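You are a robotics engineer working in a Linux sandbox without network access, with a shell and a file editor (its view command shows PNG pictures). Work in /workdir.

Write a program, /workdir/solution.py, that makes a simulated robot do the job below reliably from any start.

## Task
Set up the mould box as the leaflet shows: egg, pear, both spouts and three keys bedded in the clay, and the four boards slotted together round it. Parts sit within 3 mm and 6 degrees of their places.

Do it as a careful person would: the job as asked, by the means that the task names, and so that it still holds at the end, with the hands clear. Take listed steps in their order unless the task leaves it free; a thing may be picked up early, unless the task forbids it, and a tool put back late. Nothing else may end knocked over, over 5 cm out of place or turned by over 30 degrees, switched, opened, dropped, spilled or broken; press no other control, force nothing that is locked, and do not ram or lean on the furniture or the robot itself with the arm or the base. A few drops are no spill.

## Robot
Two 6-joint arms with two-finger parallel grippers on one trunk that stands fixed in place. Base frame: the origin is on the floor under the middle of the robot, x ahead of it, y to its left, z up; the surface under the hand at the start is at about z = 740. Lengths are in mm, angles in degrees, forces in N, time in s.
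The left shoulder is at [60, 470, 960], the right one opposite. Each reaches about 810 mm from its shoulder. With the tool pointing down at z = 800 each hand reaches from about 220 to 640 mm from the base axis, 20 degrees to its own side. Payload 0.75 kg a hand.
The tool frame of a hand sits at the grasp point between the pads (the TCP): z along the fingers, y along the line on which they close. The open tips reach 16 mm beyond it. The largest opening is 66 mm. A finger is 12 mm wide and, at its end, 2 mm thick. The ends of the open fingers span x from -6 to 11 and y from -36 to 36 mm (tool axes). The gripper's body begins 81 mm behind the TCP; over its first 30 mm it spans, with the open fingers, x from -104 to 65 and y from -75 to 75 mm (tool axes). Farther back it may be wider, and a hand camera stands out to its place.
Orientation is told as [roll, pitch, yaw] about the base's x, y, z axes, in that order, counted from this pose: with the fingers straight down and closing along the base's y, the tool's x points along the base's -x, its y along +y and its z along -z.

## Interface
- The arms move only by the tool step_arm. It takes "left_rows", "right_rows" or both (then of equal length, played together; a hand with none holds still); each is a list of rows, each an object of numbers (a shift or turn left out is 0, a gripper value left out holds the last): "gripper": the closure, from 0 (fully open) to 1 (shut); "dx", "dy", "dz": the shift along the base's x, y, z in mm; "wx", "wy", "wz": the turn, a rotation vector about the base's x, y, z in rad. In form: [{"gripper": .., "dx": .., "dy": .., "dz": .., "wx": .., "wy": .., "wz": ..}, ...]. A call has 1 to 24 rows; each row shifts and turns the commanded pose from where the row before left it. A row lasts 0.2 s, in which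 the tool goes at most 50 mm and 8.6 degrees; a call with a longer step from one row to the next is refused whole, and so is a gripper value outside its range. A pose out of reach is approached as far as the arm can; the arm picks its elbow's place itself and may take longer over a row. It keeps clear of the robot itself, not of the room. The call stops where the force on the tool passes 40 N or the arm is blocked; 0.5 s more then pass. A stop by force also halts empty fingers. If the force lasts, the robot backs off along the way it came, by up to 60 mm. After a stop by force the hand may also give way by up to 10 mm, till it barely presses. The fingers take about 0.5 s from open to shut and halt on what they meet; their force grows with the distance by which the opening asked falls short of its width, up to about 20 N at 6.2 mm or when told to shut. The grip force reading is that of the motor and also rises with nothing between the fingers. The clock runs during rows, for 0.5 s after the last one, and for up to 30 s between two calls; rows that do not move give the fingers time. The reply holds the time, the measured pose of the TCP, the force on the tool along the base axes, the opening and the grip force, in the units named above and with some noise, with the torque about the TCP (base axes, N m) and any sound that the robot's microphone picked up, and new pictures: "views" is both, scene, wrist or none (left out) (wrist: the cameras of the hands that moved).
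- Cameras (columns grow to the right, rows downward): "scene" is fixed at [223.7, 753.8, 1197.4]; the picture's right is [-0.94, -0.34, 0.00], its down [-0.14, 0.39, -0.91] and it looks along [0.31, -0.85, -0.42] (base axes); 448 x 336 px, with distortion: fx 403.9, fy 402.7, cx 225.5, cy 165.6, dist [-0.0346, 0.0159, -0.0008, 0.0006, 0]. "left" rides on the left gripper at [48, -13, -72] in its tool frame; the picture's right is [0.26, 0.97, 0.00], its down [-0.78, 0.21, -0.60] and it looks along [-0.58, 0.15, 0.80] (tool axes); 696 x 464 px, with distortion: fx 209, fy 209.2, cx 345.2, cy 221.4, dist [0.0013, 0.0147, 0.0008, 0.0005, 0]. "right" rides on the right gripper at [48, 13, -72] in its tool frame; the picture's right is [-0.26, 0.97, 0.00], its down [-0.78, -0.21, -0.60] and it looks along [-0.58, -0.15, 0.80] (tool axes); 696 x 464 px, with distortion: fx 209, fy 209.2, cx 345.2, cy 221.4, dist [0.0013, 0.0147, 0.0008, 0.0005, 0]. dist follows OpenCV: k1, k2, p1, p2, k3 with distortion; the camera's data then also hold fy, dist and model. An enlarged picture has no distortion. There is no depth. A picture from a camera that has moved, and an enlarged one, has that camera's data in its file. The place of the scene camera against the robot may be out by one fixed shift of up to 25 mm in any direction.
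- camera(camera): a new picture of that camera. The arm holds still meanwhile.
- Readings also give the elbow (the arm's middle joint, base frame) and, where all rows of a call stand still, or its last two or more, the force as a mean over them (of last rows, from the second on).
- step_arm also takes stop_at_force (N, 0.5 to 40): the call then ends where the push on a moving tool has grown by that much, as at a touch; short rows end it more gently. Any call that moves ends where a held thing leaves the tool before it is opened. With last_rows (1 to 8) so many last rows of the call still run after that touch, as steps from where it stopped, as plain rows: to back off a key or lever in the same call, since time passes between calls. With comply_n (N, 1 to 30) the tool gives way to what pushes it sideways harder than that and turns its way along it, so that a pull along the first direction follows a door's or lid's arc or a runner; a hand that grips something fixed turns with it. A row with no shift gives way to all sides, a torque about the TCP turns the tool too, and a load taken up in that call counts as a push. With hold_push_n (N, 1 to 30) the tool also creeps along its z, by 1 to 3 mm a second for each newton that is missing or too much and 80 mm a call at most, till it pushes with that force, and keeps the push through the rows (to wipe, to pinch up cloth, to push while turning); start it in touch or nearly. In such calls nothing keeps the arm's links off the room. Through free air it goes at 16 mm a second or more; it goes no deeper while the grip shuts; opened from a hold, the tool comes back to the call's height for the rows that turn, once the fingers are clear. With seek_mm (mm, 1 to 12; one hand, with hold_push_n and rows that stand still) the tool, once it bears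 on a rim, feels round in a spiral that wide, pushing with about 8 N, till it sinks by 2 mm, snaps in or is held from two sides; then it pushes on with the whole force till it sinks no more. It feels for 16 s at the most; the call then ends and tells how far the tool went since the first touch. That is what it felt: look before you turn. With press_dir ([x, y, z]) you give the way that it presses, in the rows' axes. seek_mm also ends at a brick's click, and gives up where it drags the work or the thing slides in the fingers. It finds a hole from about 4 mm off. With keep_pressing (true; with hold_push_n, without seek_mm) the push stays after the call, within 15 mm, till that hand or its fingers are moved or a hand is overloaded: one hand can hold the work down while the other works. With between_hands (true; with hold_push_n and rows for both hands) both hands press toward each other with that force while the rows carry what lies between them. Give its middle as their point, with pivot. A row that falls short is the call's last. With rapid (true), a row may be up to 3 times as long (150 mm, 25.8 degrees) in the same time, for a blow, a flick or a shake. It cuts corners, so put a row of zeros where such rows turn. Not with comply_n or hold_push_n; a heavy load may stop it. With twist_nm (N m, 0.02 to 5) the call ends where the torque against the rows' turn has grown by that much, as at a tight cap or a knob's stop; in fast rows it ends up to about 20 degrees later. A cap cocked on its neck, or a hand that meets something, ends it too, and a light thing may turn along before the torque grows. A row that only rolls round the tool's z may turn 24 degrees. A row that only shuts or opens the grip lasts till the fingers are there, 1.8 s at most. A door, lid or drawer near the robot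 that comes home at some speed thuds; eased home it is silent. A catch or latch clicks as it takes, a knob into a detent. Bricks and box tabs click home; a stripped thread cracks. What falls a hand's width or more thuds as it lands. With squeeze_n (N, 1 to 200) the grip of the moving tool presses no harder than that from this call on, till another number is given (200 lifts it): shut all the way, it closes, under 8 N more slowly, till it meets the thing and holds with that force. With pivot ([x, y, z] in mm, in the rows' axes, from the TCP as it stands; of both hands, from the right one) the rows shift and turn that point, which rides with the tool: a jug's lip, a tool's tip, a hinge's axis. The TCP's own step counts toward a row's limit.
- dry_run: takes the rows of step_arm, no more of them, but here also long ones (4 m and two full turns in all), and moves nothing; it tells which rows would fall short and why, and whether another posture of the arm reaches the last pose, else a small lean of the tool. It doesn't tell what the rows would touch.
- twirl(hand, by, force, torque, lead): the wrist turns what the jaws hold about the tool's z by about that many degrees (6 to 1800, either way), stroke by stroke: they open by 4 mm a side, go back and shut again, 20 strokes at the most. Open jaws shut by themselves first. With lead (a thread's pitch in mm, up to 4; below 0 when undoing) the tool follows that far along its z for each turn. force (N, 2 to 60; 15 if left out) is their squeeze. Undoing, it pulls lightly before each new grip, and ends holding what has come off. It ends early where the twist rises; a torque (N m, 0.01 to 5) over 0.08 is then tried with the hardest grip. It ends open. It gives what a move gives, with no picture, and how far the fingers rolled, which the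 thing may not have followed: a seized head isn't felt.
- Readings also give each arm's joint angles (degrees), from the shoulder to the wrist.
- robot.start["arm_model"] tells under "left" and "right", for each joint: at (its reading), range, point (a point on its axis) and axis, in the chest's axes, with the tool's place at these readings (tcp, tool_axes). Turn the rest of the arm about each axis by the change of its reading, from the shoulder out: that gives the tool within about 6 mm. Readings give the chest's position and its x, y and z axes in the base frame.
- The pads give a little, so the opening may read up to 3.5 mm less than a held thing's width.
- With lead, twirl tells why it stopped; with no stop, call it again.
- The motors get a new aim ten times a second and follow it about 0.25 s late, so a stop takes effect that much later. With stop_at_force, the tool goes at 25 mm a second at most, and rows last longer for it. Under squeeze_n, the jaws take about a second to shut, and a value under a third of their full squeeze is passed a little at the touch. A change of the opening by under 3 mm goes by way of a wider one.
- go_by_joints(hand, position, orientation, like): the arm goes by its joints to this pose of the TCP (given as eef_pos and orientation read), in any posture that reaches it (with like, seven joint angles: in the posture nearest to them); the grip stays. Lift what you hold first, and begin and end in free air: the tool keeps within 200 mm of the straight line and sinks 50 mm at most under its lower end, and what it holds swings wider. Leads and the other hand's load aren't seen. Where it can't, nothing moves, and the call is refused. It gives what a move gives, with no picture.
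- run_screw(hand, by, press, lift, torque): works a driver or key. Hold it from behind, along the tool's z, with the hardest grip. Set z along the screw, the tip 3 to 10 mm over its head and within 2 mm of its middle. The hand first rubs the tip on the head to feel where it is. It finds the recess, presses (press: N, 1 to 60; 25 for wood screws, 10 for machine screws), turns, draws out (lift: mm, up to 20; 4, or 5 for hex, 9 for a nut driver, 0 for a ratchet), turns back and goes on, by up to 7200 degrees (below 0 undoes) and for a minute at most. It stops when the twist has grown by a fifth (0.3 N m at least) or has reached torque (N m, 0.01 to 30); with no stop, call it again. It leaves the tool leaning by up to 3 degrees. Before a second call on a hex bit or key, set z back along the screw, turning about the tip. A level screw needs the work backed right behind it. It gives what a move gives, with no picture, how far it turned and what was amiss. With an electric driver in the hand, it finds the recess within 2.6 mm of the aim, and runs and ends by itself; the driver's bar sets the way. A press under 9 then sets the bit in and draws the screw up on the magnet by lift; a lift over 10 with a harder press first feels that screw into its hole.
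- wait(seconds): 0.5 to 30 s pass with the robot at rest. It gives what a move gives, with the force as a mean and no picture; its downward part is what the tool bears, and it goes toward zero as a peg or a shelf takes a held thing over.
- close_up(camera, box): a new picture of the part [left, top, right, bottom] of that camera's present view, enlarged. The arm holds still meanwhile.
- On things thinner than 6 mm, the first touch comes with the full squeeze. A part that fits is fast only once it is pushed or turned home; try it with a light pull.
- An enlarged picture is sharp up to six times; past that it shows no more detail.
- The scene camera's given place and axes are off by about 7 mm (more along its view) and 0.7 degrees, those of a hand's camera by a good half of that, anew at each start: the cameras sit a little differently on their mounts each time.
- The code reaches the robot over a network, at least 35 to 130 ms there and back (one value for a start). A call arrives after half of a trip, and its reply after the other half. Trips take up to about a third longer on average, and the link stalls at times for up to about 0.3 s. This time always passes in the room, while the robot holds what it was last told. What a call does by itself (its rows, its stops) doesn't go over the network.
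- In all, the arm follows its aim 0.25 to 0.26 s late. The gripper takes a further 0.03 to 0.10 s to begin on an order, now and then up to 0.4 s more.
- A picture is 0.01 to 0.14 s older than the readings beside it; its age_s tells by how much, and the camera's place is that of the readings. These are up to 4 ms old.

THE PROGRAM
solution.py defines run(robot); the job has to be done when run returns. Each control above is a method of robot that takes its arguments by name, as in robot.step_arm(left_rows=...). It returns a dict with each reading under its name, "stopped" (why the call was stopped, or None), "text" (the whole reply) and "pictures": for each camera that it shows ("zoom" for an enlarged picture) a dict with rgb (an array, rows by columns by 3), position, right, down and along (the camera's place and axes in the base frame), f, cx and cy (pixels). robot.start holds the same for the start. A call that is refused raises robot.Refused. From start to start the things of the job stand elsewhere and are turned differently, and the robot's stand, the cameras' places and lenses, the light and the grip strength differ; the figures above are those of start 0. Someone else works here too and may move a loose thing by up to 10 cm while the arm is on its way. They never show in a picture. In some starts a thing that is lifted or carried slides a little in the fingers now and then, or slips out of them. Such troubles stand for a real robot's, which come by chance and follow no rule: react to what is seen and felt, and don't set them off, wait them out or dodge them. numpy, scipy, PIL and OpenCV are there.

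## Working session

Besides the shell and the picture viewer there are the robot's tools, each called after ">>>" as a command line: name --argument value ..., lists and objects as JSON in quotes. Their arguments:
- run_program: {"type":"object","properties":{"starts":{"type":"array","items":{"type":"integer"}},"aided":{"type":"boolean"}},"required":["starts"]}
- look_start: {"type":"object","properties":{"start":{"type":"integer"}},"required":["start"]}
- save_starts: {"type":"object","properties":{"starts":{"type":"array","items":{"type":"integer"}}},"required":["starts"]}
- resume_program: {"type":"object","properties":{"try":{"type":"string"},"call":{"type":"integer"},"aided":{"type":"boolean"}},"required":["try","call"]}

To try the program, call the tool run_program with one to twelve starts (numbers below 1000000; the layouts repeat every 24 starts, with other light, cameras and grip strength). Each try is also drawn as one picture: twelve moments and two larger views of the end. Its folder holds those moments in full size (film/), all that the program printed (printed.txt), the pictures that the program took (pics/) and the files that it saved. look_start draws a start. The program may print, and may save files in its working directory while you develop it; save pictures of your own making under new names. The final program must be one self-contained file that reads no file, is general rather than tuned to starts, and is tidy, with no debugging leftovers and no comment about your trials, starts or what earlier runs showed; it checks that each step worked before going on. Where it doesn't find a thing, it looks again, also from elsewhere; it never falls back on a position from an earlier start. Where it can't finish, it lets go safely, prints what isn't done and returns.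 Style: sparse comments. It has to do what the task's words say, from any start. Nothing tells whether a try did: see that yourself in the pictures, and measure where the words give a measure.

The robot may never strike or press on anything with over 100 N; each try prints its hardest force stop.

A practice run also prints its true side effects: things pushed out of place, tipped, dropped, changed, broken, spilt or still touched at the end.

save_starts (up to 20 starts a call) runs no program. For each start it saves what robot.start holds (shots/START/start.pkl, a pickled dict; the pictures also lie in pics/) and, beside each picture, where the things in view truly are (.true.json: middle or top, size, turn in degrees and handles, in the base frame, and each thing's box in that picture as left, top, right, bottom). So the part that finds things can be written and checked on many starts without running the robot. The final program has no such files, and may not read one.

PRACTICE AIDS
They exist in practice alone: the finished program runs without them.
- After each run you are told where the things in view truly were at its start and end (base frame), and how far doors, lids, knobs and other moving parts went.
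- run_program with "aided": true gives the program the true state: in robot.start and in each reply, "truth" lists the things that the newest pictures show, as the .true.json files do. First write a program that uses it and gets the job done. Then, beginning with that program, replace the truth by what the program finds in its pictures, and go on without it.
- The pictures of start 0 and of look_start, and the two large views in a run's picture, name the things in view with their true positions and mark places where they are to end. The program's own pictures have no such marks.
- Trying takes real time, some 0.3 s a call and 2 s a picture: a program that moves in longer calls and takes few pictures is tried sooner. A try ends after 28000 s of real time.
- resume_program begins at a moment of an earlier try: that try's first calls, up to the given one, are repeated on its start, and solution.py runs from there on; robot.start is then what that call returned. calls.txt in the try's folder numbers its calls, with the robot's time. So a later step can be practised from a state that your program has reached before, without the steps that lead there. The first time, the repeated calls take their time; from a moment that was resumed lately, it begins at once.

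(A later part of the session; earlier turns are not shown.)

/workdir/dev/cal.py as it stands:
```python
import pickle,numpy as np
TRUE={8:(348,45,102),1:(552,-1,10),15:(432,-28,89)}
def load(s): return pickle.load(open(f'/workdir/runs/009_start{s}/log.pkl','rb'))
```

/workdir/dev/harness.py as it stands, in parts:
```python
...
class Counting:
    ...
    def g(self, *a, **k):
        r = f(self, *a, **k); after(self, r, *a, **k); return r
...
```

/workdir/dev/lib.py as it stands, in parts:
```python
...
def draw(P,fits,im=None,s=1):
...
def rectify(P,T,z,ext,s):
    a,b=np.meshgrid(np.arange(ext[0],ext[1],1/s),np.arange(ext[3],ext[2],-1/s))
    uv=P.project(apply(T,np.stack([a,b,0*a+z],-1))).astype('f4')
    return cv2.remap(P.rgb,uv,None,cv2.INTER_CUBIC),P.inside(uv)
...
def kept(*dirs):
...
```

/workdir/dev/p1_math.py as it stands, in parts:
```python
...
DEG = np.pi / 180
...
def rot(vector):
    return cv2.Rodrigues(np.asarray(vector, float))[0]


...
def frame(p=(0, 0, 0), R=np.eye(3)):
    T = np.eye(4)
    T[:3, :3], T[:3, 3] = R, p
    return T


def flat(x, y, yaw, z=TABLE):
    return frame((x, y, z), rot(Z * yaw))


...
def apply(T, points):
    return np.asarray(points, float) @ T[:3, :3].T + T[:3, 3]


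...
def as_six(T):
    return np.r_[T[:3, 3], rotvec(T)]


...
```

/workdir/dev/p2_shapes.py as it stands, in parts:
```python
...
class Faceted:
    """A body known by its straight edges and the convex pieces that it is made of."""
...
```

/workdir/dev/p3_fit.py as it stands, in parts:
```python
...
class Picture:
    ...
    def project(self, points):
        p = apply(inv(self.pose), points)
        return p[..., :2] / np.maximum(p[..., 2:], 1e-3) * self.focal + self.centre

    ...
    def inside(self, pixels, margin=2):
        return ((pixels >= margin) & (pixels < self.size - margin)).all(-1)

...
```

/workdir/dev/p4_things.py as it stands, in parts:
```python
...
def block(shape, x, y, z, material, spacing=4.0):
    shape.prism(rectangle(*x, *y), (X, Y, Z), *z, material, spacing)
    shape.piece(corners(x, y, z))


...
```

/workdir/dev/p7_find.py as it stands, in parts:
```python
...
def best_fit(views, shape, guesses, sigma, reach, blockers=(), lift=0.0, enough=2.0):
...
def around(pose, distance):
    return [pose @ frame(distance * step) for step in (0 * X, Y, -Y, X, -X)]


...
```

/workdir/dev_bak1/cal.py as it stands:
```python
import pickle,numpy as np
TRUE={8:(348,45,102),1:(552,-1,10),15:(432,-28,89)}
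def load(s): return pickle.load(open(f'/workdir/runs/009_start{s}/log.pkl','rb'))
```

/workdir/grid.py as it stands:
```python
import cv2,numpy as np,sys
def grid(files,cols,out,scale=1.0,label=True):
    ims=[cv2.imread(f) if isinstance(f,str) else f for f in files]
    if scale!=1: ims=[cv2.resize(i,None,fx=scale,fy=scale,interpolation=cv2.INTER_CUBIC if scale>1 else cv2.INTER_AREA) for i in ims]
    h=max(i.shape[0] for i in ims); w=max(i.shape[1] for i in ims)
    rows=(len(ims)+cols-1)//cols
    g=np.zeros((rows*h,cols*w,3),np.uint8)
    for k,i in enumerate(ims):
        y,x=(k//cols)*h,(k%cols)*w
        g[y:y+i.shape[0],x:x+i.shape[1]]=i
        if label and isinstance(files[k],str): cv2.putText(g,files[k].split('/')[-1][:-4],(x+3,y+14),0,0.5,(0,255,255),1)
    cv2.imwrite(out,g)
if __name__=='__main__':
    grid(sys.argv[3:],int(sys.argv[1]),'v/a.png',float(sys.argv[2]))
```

```bash
cd /workdir/runs/023_start15; grep -vE " arrive " log.txt | sed 's/array//g; s/np.float64//g' | cut -c1-235 | head -120
```

```text
324     0 checkpoint 7
324     0 === plan 7 long left cost 0.32 1 at [388.5 232.1 822.8] lean 14 to -94 camx -94
327   483 refit long [386.1 225.4 790. ]
333   493 held long 1 0.93 120.32 gap 8.40 at [-1.2 -0.2 34.8] axis [0.236, 0.003, -0.972] shift [ 0.3 -0.1 -1.1 -0.1  0.3 -0.1] one [ 0.4 -0.   0.4] 0.50
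333   493 delivery station 0 of 1 raised 0.00 at [367.  -17.8 832. ] lean 14 to -91 camx -91
335   502 watch 5.96 274.01 [ 281.2  234.4 -244.1] at [ 198.7 -221.6  989.7] lean 15 to 60 camx -136
336   502 mould left 0.95 959.37 [-0.3 -0.1  2.5  0.4 -0.3 -0.3]
337   502 mould right 0.80 1426.65 [-0.1 -2.   0.4  0.1  0.3  0.1]
337   502 held long 2 0.89 833.86 gap 8.40 at [-0.2 -0.2 33.3] axis [0.252, -0.004, -0.968] shift [ 1.3 -0.1 -1.4 -0.4 -1.  -0.1] one [ 1.9 -0.  -0.2] 3.07
337   502   truth: est-true [-0.3  0.6  0.8] est [ -0.6  72.6 112.8] tilt 0
344   515 mould left 0.96 772.00 [ 0.7  0.2  1.3  0.5 -0.5 -0. ]
345   515 mould right 0.81 1379.19 [ 1.4 -4.6  2.3 -0.5 -0.2 -0. ]
345   515 held long 2 0.90 832.30 gap 8.40 at [ 0.4  0.  32.4] axis [0.248, -0.014, -0.969] shift [ 1.8 -0.1 -2.3 -0.9 -0.7 -0.5] one [-0.3  0.  -1.2] 0.40
345   515   truth: est-true [-0.7  0.9  1.8] est [ -0.9  67.9 108.8] tilt 1
348   520 mould left 0.99 814.66 [-0.2 -0.1  1.4  0.5 -0.3 -0.1]
349   520 mould right 0.80 1396.50 [ 1.8 -4.8  2.7 -0.5 -0.2  0. ]
349   520 held long 2 0.90 820.73 gap 8.40 at [-0.   0.  32.3] axis [0.245, -0.015, -0.969] shift [ 1.3 -0.1 -2.4 -1.  -0.5 -0.5] one [ 2.  -0.  -0.6] 3.24
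349   520   truth: est-true [-0.8  0.7  1.9] est [  1.   67.8 107.9] tilt 0
357   532 lower True miss (([-0.6,  0.8, -0. ]), (0.3119323768783304)) [-0.2 -0.1  0.3] [-0.4 -0.2  0.1] [-1.  -0.6  1. ] [-2.1  3.3  0.4] [-2.9  2.9  2.7] [-2.   2.6 -0. ] [-1.8  1.4  0.7] [-1.7  0.4  3.8] F [ 1.6 -1.2  9.1]
361   536 mould left 0.87 1681.17 [-0.1 -0.3  0.1 -0.1 -0.1 -0.2]
362   536 mould right 0.70 2225.92 [ 2.  -3.9  3.3 -1.3 -0.3  0.2]
362   536 set 7 long True 0.72 off [-1.  -0.9  2.2] turn 1.06 2
362   536   truth: est-true [ 0.1 -0.7  2.2] est [-1.  62.3 60.2] tilt 0
362   536 checkpoint 8
362   536 === plan 8 long left cost 3.63 1 at [476.6 241.2 820.8] lean 28 to -94 camx -94
364   541 refit long [475.9 219.1 790.4]
370   551 held long 1 0.90 134.87 gap 8.40 at [ 5.4 -1.  39.5] axis [0.467, 0.005, -0.884] shift [ 0.2 -0.8 -0.3  0.3  0.3 -0.5] one [ 0.4 -0.   0.7] 0.61
370   551 delivery station 0 of 1 raised 0.00 at [493.4  -3.1 830.5] lean 28 to -92 camx -91
373   564 watch 3.42 286.18 [ 267.7   47.9 -204.1] at [223.6 -70.2 947.9] lean 15 to -30 camx -149
374   564 mould left 0.94 1002.53 [ 0.9  1.3  0.7  0.3  0.1 -0.1]
375   564 mould right 0.72 1815.06 [-1.4 -1.1 -0.1 -0.8  0.1  0.2]
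375   564 held long 2 0.87 935.10 gap 8.40 at [ 3.7 -0.2 39.9] axis [0.465, -0.01, -0.885] shift [-1.7  0.3  0.4 -1.   0.1 -0. ] one [-1.1  0.   0.1] 1.37
375   564   truth: est-true [ 0.1 -1.3  1.2] est [  2.2 -63.3 108.2] tilt 2
381   575 mould left 0.94 999.46 [-0.6  0.1  0.1 -0.   0.2  0.1]
382   575 mould right 0.70 1849.00 [-2.8 -1.  -0.8 -0.8  0.2  0. ]
382   575 held long 2 0.88 936.15 gap 8.40 at [ 3.4 -0.  40.3] axis [0.465, -0.01, -0.885] shift [-2.   0.5  0.8 -0.9  0.1 -0.2] one [-1.   0.   0.5] 1.43
382   575   truth: est-true [ 0.4 -1.5  1.3] est [  0.6 -67.5 107.3] tilt 0
390   587 lower True miss (([ 0.8,  0.8, -0.7]), (0.36171563233106374)) [-0.3 -0.4  1.5] [-0.7 -0.4  2. ] [-0.9 -0.4  0.8] [-0.5 -2.5 -1.6] [ 0.4 -2.3  1. ] [ 1.1 -2.   0.4] [-1.  -2.1  3.2] [-2.4 -1.6  3.1] F [-8.2  7.   1.2]
394   592 mould left 0.87 1823.65 [-0.   0.2 -0.1  0.1  0.2  0.1]
395   592 mould right 0.74 2406.11 [-3.7 -1.1 -1.2 -0.5  0.1 -0.1]
395   592 set 8 long False 0.82 off [-2.6 -1.   1.2] turn 0.63 2
395   592   truth: est-true [ 0.3 -1.2  1.2] est [ -2.6 -64.2  59.2] tilt 0
395   592 === plan 8 long right cost 1.39 1 at [493.2 -38.4 832.1] lean 28 to 90 camx 89
400   605 refit long [492.8 -29.6 799.7]
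406   615 held long 1 0.94 157.82 gap 8.40 at [-8.4 -0.  34.7] axis [0.477, 0.001, -0.879] shift [-0.6  0.   0.4  0.1 -0.1  0.2] one [-0.8  0.7 -0.7] 1.43
406   615 delivery station 0 of 1 raised 0.00 at [491.9 -35.2 832.5] lean 28 to 89 camx 89
408   622 watch 3.47 285.90 [ 267.7  -47.9 -204.1] at [222.   20.  948.1] lean 15 to 30 camx 149
409   622 mould right 0.96 844.08 [-1.9  1.  -2.7 -0.   0.1  0.1]
410   622 mould left 0.69 1881.29 [ 1.7 -2.5  1.3 -1.1 -0.3  0. ]
410   622 held long 2 0.80 935.34 gap 8.40 at [-9.8  0.  35.7] axis [0.474, -0.006, -0.88] shift [-1.5 -0.2  1.  -0.4  0.2 -0.1] one [-0.  -0.5  0.4] 0.79
410   622   truth: est-true [-0.4 -2.2  0.8] est [ -0.2 -68.2 112.8] tilt 1
412   625 mould right 0.95 883.53 [ 1.6 -0.6 -0.6 -0.2 -0.2 -0. ]
413   625 mould left 0.68 1858.88 [ 0.8 -1.9  1.  -1.1 -0.4  0. ]
413   625 held long 2 0.83 965.57 gap 8.40 at [-9.8 -0.1 35.9] axis [0.474, -0.004, -0.881] shift [-1.5 -0.2  1.1 -0.4  0.2  0. ] one [-0.6  0.2  0.5] 1.92
413   625   truth: est-true [ 0.2 -1.6  1. ] est [ -1.6 -66.6 106. ] tilt 0
415   628 mould right 0.96 931.56 [-0.3 -0.2 -0.5 -0.3 -0.1  0. ]
416   628 mould left 0.68 1861.29 [ 1.4 -1.7  0.8 -1.  -0.4  0. ]
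416   628 held long 2 0.81 957.97 gap 8.40 at [-9.7 -0.  35.7] axis [0.474, -0.004, -0.881] shift [-1.4 -0.1  0.9 -0.4  0.2  0. ] one [-0.9  1.2  0.2] 1.98
416   628   truth: est-true [-0.3 -1.7  0.7] est [ -0.1 -66.7 106.7] tilt 0
424   640 lower True miss (([-0.3, -0.2, -1.3]), (0.14621991664815068)) [-0.4  0.8  1.2] [-0.1  0.4  1.9] [-0.4  1.   2.2] [-2.2 -3.2  0. ] [-2.9 -2.8  0.7] [-3.1 -2.7  1. ] [-2.6 -2.1  1. ] [-2.  -2.1  2.6] F [-5.4 -4.2  2.1]
428   645 mould right 0.92 1911.86 [ 0.1 -0.6  0.3 -0.3 -0.  -0. ]
429   645 mould left 0.74 2417.41 [ 2.4 -1.   0.9 -1.1 -0.4  0. ]
429   645 set 8 long False 0.86 off [-2.2 -1.5  0.4] turn 0.15 2
429   645   truth: est-true [-0.3 -1.8  0.4] est [ -2.2 -64.8  58.4] tilt 0
429   645 === plan 8 long right cost 1.38 1 at [493.8 -38.6 831.2] lean 28 to 89 camx 89
432   652 refit long [494.8 -29.  799.3]
440   667 held long 1 0.94 148.46 gap 8.40 at [-6.7 -0.1 33.4] axis [0.474, 0.005, -0.881] shift [-0.3 -0.1  0.3  0.7 -0.2  0.2] one [-0.8  0.8 -0.4] 1.44
440   667 delivery station 0 of 1 raised 0.00 at [492.3 -36.4 830.6] lean 28 to 89 camx 89
442   674 watch 3.52 285.07 [ 267.7  -47.9 -204.1] at [222.4  19.5 948.1] lean 15 to 30 camx 149
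443   674 mould right 0.95 908.92 [-0.1  1.6 -0.8 -0.2 -0.1  0. ]
444   674 mould left 0.69 1853.78 [ 0.  -2.2  1.  -1.1 -0.3 -0.1]
444   674 held long 2 0.80 920.49 gap 8.40 at [-8.4 -0.1 34.1] axis [0.474, -0.003, -0.881] shift [-1.7 -0.2  0.7 -0.5  0.  -0. ] one [-0.8  0.4  0.5] 2.29
444   674   truth: est-true [ 0.5 -1.9  1. ] est [ -3.4 -68.  113. ] tilt 1
446   678 mould right 0.95 922.38 [ 0.1 -1.4 -0.7 -0.4 -0.2 -0. ]
447   678 mould left 0.70 1845.17 [ 0.6 -0.8  0.7 -1.  -0.4 -0. ]
447   678 held long 2 0.81 951.37 gap 8.40 at [-8.3 -0.1 33.9] axis [0.472, -0.001, -0.881] shift [-1.7 -0.2  0.5 -0.4  0.1  0. ] one [-0.9  1.1  0.3] 1.97
447   678   truth: est-true [ 0.1 -2.4  0.5] est [  0.2 -66.4 107.5] tilt 1
455   690 lower True miss (([-0.7,  0.1, -0.5]), (0.5367326975020537)) [-0.3 -0.4 -0.9] [-0.3 -0.6 -1.3] [-0.3 -1.2 -0.5] [-2.1 -2.9 -2.8] [-2.  -2.3 -0.1] [-1.9 -2.3 -1.1] [-1.  -2.3  0.7] [-0.7 -1.5  2.7] F [-5.9 -4.5  2. ]
459   694 mould right 0.93 1878.26 [-0.1 -0.8  0.4 -0.1 -0.1  0.1]
460   694 mould left 0.71 2416.86 [ 2.1 -0.5  0.7 -1.1 -0.3 -0. ]
460   694 set 8 long True 0.88 off [-0.8 -1.1  0.5] turn 0.35 2
460   694   truth: est-true [ 0.1 -1.3  0.5] est [ -0.8 -64.3  58.5] tilt 0
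460   694 checkpoint 9
460   694 === plan 9 short left cost 0.32 1 at [431.3 229.  822.8] lean 14 to -94 camx -94
464   706 refit short [431.3 222.6 789.4]
470   716 held short 1 0.81 133.67 gap 8.00 at [ 1.6 -0.2 32.4] axis [0.232, 0.005, -0.973] shift [ 1.4  0.  -0.8 -0.1  0.5 -0.5] one [-0.9 -0.3  0.3] 1.50
470   716 delivery station 0 of 1 raised 0.00 at [421.8  47.7 829.2] lean 13 to -2 camx -1
474   734 watch 3.36 291.73 [   9.9  279.3 -193.6] at [ 429.  -243.   939.4] lean 15 to 60 camx -74
475   734 mould left 0.79 1188.96 [-0.7 -1.2  1.6 -0.3  0.1 -0.1]
476   734 mould right 0.75 2153.86 [ 1.   1.3  2.2 -0.6 -0.1 -0.4]
476   734 held short 2 0.79 647.86 gap 8.00 at [ 1.9 -0.3 33.6] axis [0.245, 0.009, -0.969] shift [ 0.6 -0.   1.2  0.2 -0.8  0.1] one [ 0.2 -1.1  1.3] 1.90
476   734   truth: est-true [ 1.  -1.1  0.4] est [ 74.   -2.9 142.4] tilt 1
478   737 mould left 0.75 1101.10 [ 0.2  1.  -0.5 -0.2 -0.1  0.1]
479   737 mould right 0.75 2217.42 [ 0.9 -0.4  2.9 -0.6 -0.1 -0.5]
479   737 held short 2 0.82 637.92 gap 8.00 at [ 1.8  0.  33.3] axis [0.244, -0.003, -0.97] shift [ 0.5  0.   0.9 -0.5 -0.7  0.2] one [ 0.3 -0.8  1. ] 1.22
479   737   truth: est-true [ 0.5 -1.4  0.1] est [ 72.5  -2.2 147.1] tilt 1
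491   756 lower True miss (([ 0.9, -0.6,  1.1]), (1.266421557034503)) [ 1.2  1.6 -5.7] [-0.9 -0.3  1.6] [-0.8 -0.1  1.7] [ 0.  -0.3  1.1] [0.2 0.  0.4] [ 1.   0.7 -1.6] [-0.   0.5 -0. ] [-0.7 -0.   0.3] [-0.6 -0.2 -0.5] [-0.5 -0.5 -0.1
495   760 mould left 0.73 1776.89 [ 0.8  0.1  1.1  0.  -0.1  0. ]
496   760 mould right 0.74 2559.79 [ 0.3 -3.2  5.8 -0.6 -0.  -0.5]
496   760 set 9 short True 0.81 off [ 0.3 -0.7  0.4] turn 1.16 2
496   760   truth: est-true [ 0.5 -1.   0.4] est [73.6 -0.7 58.4] tilt 0
496   760 checkpoint 10
496   760 === plan 10 short left cost 5.00 19 at [523.  213.4 824. ] lean 0 to 0 camx 86
499   771 refit short [522.8 215.9 789.1]
506   784 held short 1 0.92 111.48 gap 8.00 at [ 2.3 -0.2 35.1] axis [0.0, -0.003, -1.0] shift [-1.  -0.3 -1.5 -0.3 -0.1 -0.7] one [ 0.  -0.6 -0.2] 0.69
506   784 delivery station 4 of 19 raised 0.00 at [302.3  -2.3 815.1] lean 0 to 175 camx 90
508   789 held short 1 0.93 110.90 gap 8.00 at [ 1.9 -0.3 34.2] axis [-0.006, -0.006, -1.0] shift [-0.5 -0.1 -0.9 -0.1  0.4  0.2] one [-0.  -0.3  0.3] 0.30
513   799 lower True miss 5.00 [-0.6 -0.6  0.7] [-1.1 -0.5  3.5] F [-0.7  4.2  5.1]
516   802 === plan 10 short right cost 0.00 1 at [302.5  -3.9 817.5] lean 1 to -51 camx 90
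521   815 refit short [302.7  -0.4 782.7]
527   825 held short 1 1.00 114.62 gap 8.00 at [ 3.1  0.1 34.4] axis [-0.005, -0.003, -1.0] shift [-0.3 -0.1 -2.1  0.1  0.2  0. ] one [-0.   0.1  0.7] 0.41
527   825 delivery station 0 of 1 raised 0.00 at [432.1 -98.7 832.4] lean 0 to -33 camx 179
529   835 watch 3.32 294.45 [   9.9 -279.3 -193.6] at [429.5 191.8 939.6] lean 15 to -60 camx 74
530   835 mould right 0.78 1038.84 [ 0.9  0.2  2.2 -0.7  0.5 -0.1]
531   835 mould left 0.77 2173.80 [-1.1  0.9  1.7  0.   0.3 -0. ]
531   835 held short 2 0.90 597.57 gap 8.00 at [ 4.8  0.3 33.1] axis [0.004, 0.001, -1.0] shift [ 1.9  0.3 -1.3  0.2 -0.5 -0.1] one [ 0.7  0.  -1. ] 1.02
531   835   truth: est-true [-0.6 -0.8  1. ] est [-78.6  -1.2 149. ] tilt 0
536   844 mould right 0.80 997.45 [-0.7  0.2  1.5 -0.6  0.7 -0. ]
537   844 mould left 0.77 2133.95 [0.4 1.  1.6 0.1 0.3 0.1]
537   844 held short 2 0.89 607.15 gap 8.00 at [ 4.5  0.4 33. ] axis [0.002, 0.0, -1.0] shift [ 1.6  0.4 -1.4  0.2 -0.4 -0.2] one [ 0.7 -0.  -0.6] 0.91
```

```bash
cd /workdir; R=runs/023_start15; python3 grid.py 2 1.35 $R/o349_mould.jpg $R/o413_mould.jpg $R/o413_held1.jpg $R/o479_held1.jpg; tail -8 $R/log.txt | cut -c1-150
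```

```text
558   874 set 7 long True 0.92 off [-0.8 -0.8  0.9] turn 0.69 2
558   874   truth: est-true [ 0.3 -0.5  0.9] est [-0.8 62.5 58.9] tilt 0
558   874 set 9 short True 0.96 off [ 1.2 -0.7  0.4] turn 2.28 2
558   874   truth: est-true [ 1.5 -1.   0.4] est [74.5 -0.7 58.4] tilt 0
558   874 set 8 long True 0.89 off [-0.6 -0.6  0.5] turn 0.41 2
558   874   truth: est-true [ 0.3 -0.8  0.5] est [ -0.6 -63.8  58.5] tilt 0
558   874 set 10 short True 0.90 off [-0.6 -0.8  0.9] turn 0.33 2
558   874   truth: est-true [ 0.2 -0.5  0.9] est [-73.8  -0.8  58.9] tilt 0
```

View /workdir/v/a.png

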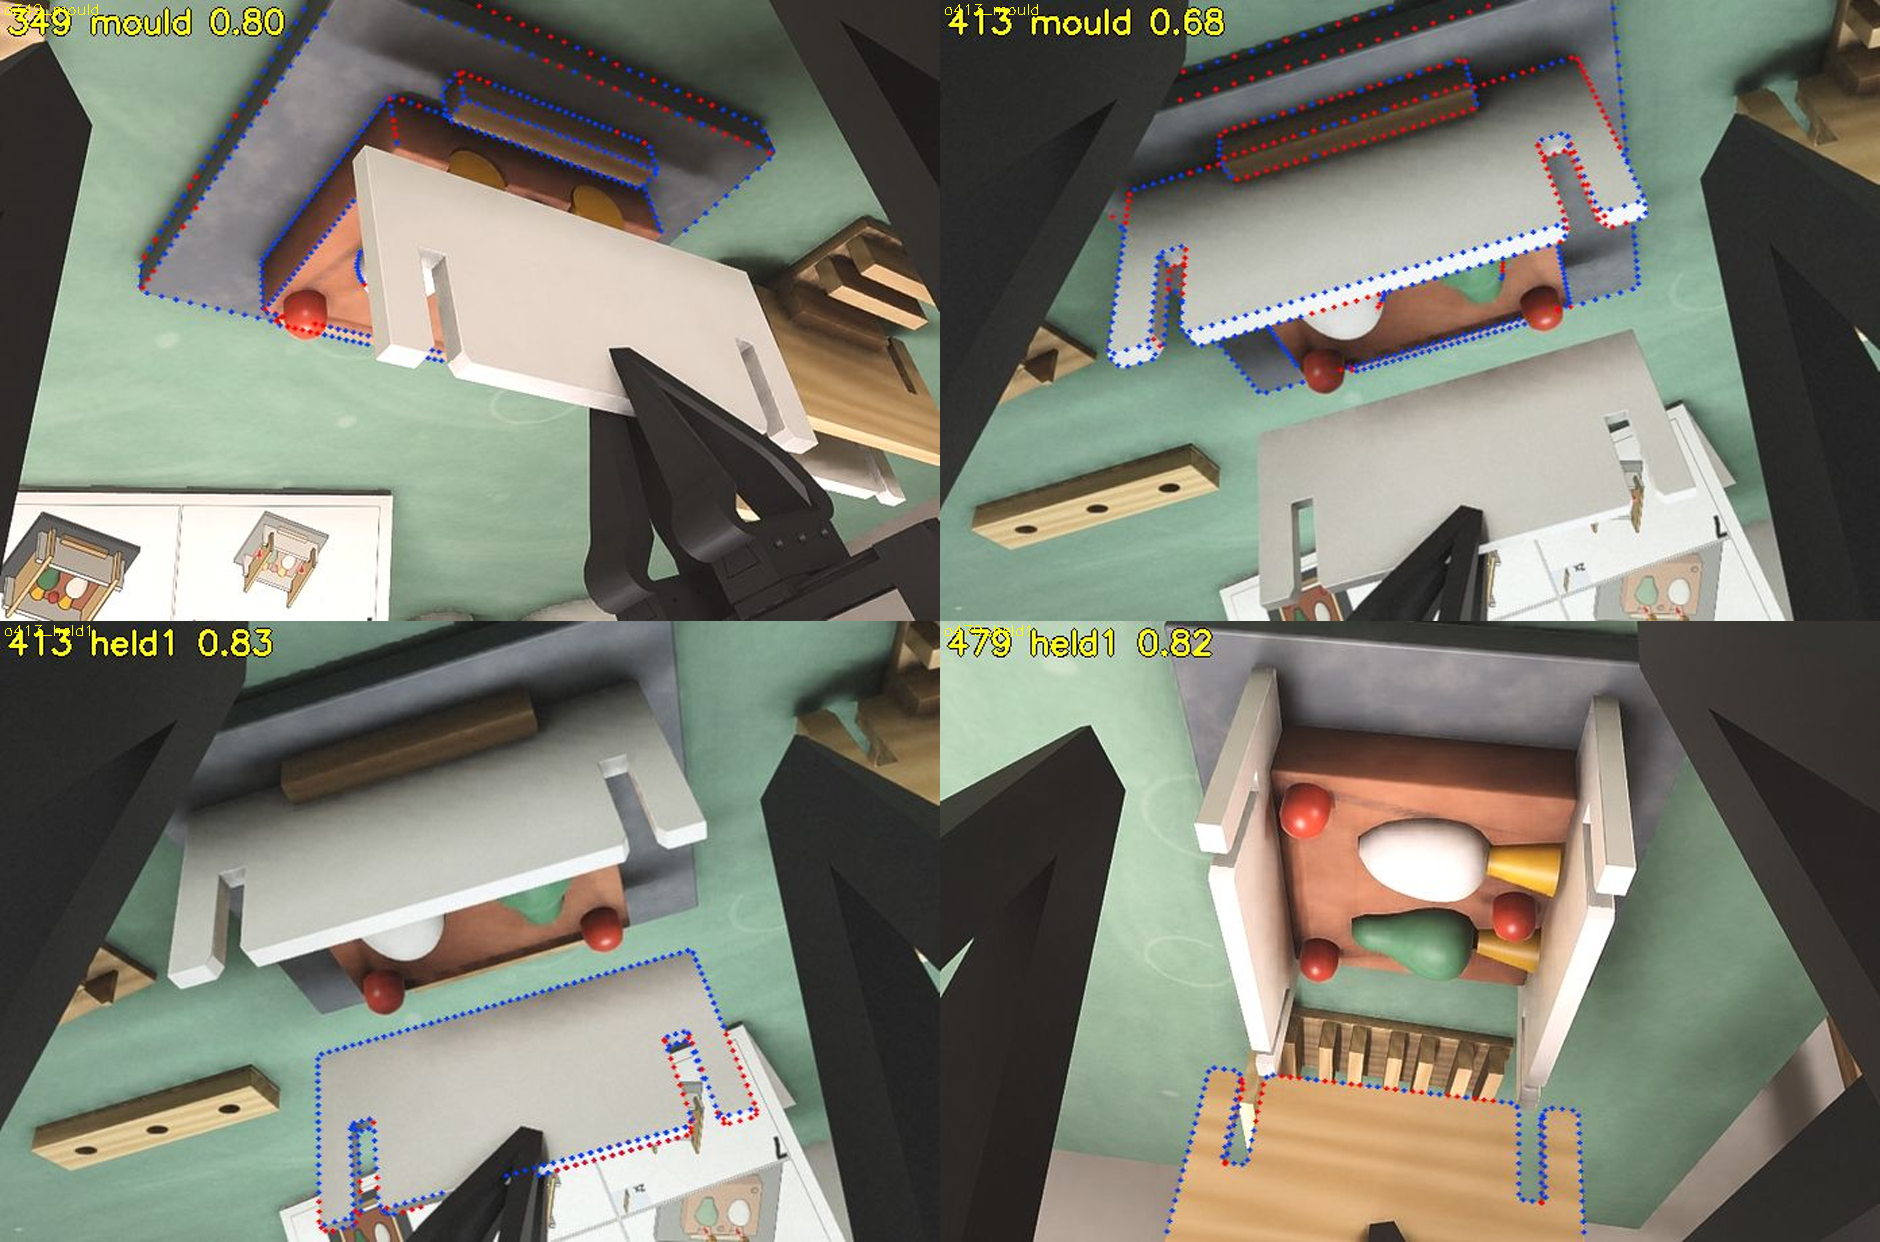

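```bash
cd /workdir/dev; cat > t_rack.py <<'E'
from lib import *
import json
ims=[]
R=flat(456-2.5,218+2,-94*DEG)
S=Faceted(); block(S,(-40,40),(-90,90),(0,8),'wood')
for c in (-69,-23,23,69):
    for s in (-1,1): block(S,(-40,40),sorted((c+s*5.5,c+s*13.5)),(8,28),'wood')
for d,what,kind,n,views,pose,mould,things in kept('023_start15'):
    if n in (506,558) and (n==506 or len(ims)<3) or n==537:
        for v in views:
            uv=v.project(apply(R,[0,0,15]))
            if not v.inside(uv,5): continue
            f=best_fit([v],S,around(R,4),[4,4,2,.01,.01,.03],8); print(n,f.support,f.seen,as_six(f.pose)); s=4
            im=draw(v,[f],s=s); c=(uv*s).astype(int); a=np.maximum(c-[450,350],0); ims.append(im[a[1]:a[1]+700,a[0]:a[0]+900])
grid(ims[:4],2,'/workdir/v/a.png')
E
python3 t_rack.py
```

```text
506 0.4850021457114733 2018.8233523188092 [453.9  220.87 740.47  -0.02  -0.    -1.64]
558 0.27686394264823044 1351.4508209779324 [453.85 222.01 741.1   -0.01  -0.01  -1.57]
558 0.27686394264823044 1351.4508209779324 [453.85 222.01 741.1   -0.01  -0.01  -1.57]
```

View /workdir/v/a.png

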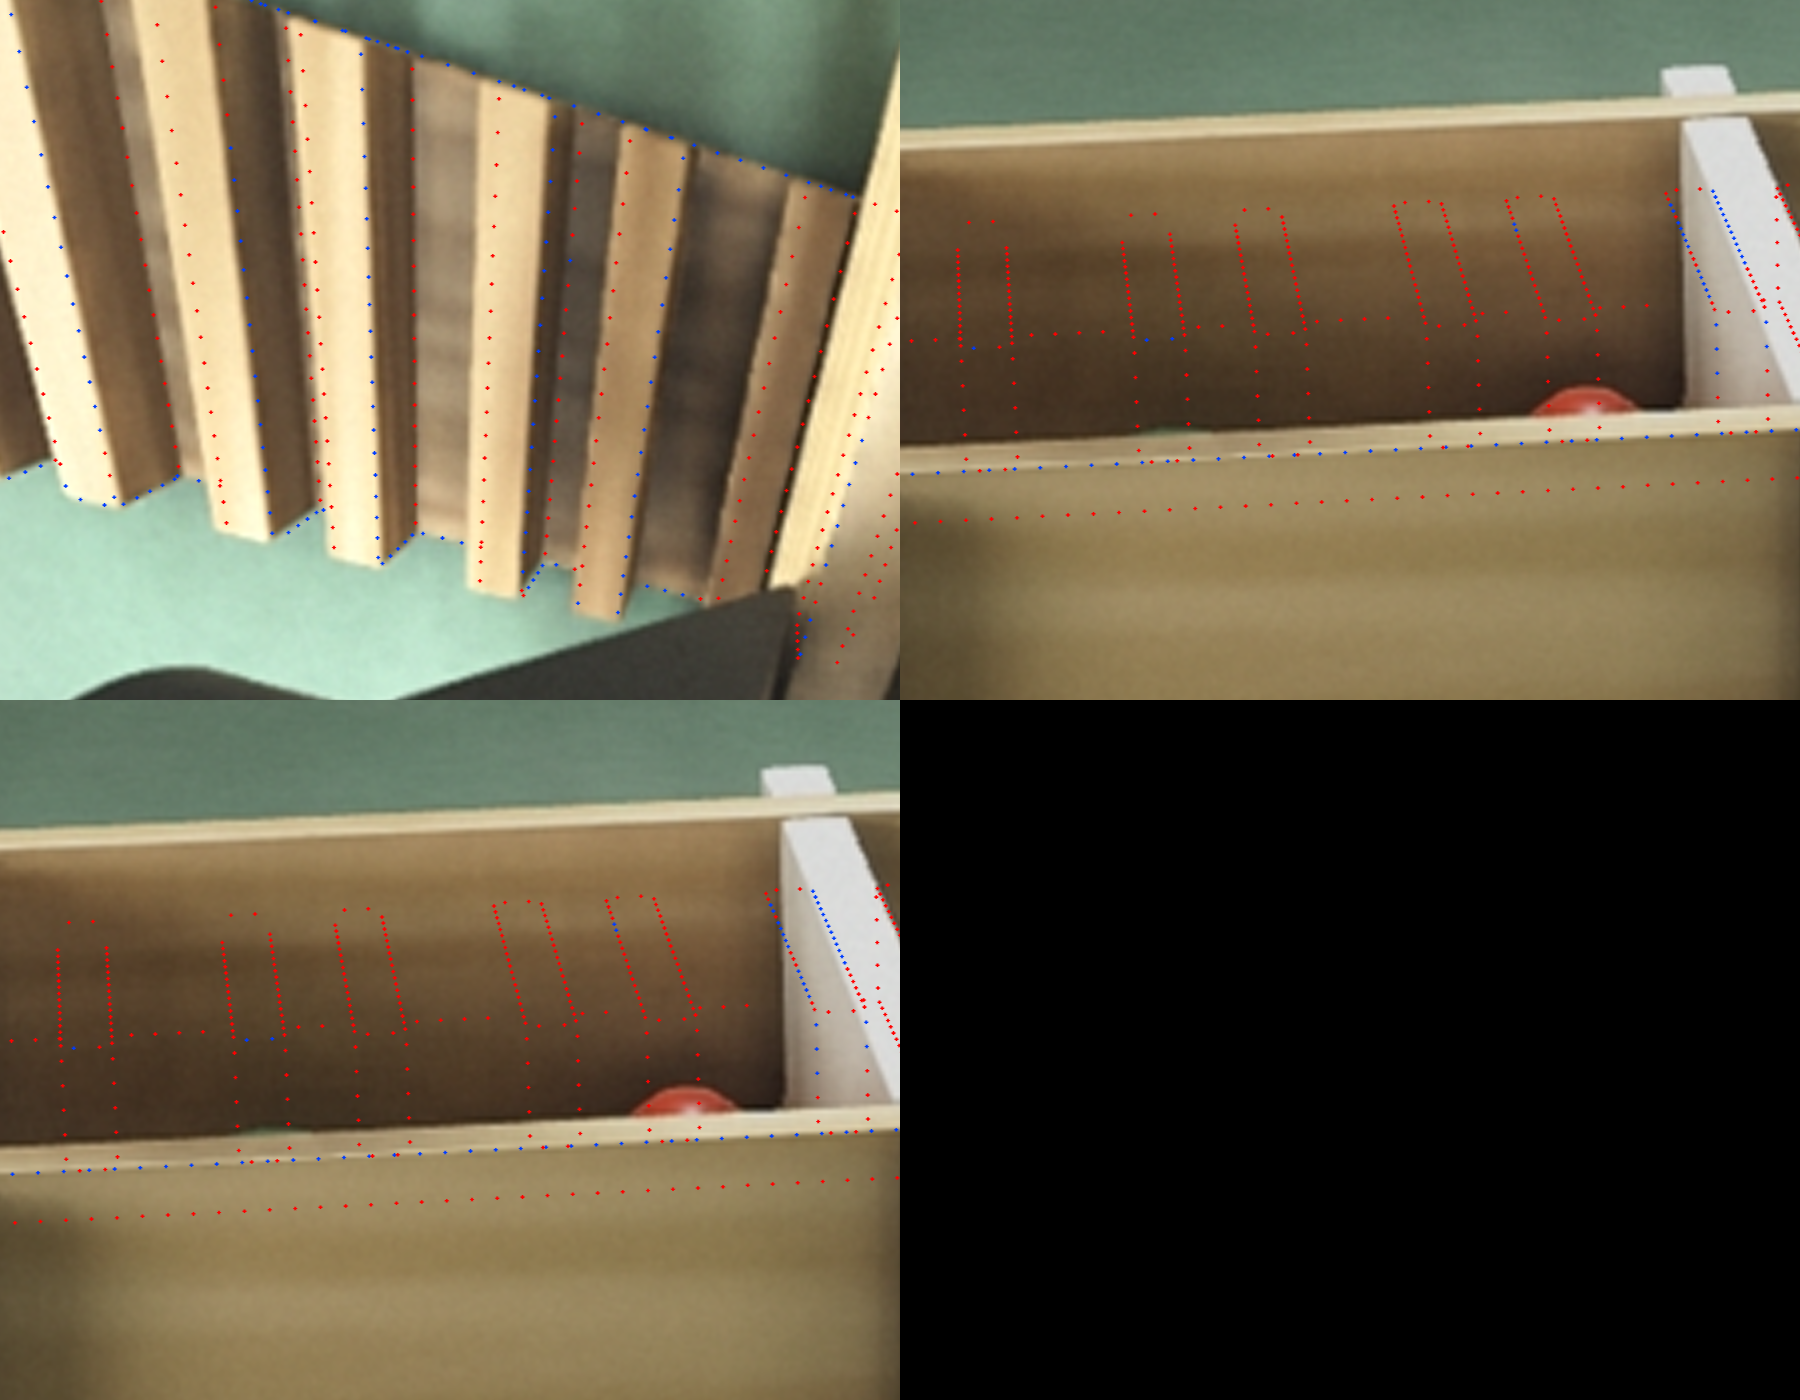

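```bash
cd /workdir/dev; cat > t_rack2.py <<'E'
from lib import *
R=flat(453.9,220.9,-94*DEG); ims=[]
for d,what,kind,n,views,pose,mould,things in kept('023_start15'):
    if n in (470,506):
        for z in (28,8):
            im,_=rectify(views[0],R@frame(R=rot(Z*np.pi/2)),z,(-105,105,-50,50),4); im=im[...,::-1].clip(0,255).astype('u1').copy()
            for y in range(-100,101,10): cv2.line(im,((y+105)*4,0),((y+105)*4,25 if y%50 else 45),(0,0,255)); cv2.line(im,((y+105)*4,195),((y+105)*4,205),(0,0,255))
            for x in (-40,40): cv2.line(im,(0,(x+50)*4),(40,(x+50)*4),(0,0,255))
            ims.append(im)
            if z==28:
                p=im[150:250].mean((0,2)); g=np.gradient(cv2.GaussianBlur(p[None],(0,0),2)[0]); print(n,[(round(i/4-105,1),int(g[i])) for i in range(1,len(g)-1) if abs(g[i])>3 and abs(g[i])>=max(abs(g[i-1]),abs(g[i+1]))])
grid(ims,2,'/workdir/v/a.png')
E
python3 t_rack2.py
```

```text
470 [(-85.0, 6), (-75.2, -18), (-68.5, 9), (-64.5, 12), (-54.5, -19), (-49.5, 19), (-29.2, -6), (-19.2, -12), (-17.8, 15), (-8.5, -6), (2.8, -11), (7.8, 23), (17.5, -8), (21.5, -10), (28.2, 23), (37.8, -6), (44.8, -12), (47.0, -3), (54.2, 20), (57.5, -6), (59.8, -4), (63.5, -4), (66.8, 4)]
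506 [(-86.0, 6), (-76.0, -18), (-65.5, 26), (-55.2, -18), (-43.5, 9), (-39.5, 13), (-29.5, -18), (-19.0, 14), (-9.0, -19), (-2.0, 10), (7.0, 12), (17.0, -17), (21.0, 3), (27.8, 9), (37.5, -10), (53.2, 12), (63.2, -8), (65.0, 25), (74.5, -4), (95.2, 4)]
```

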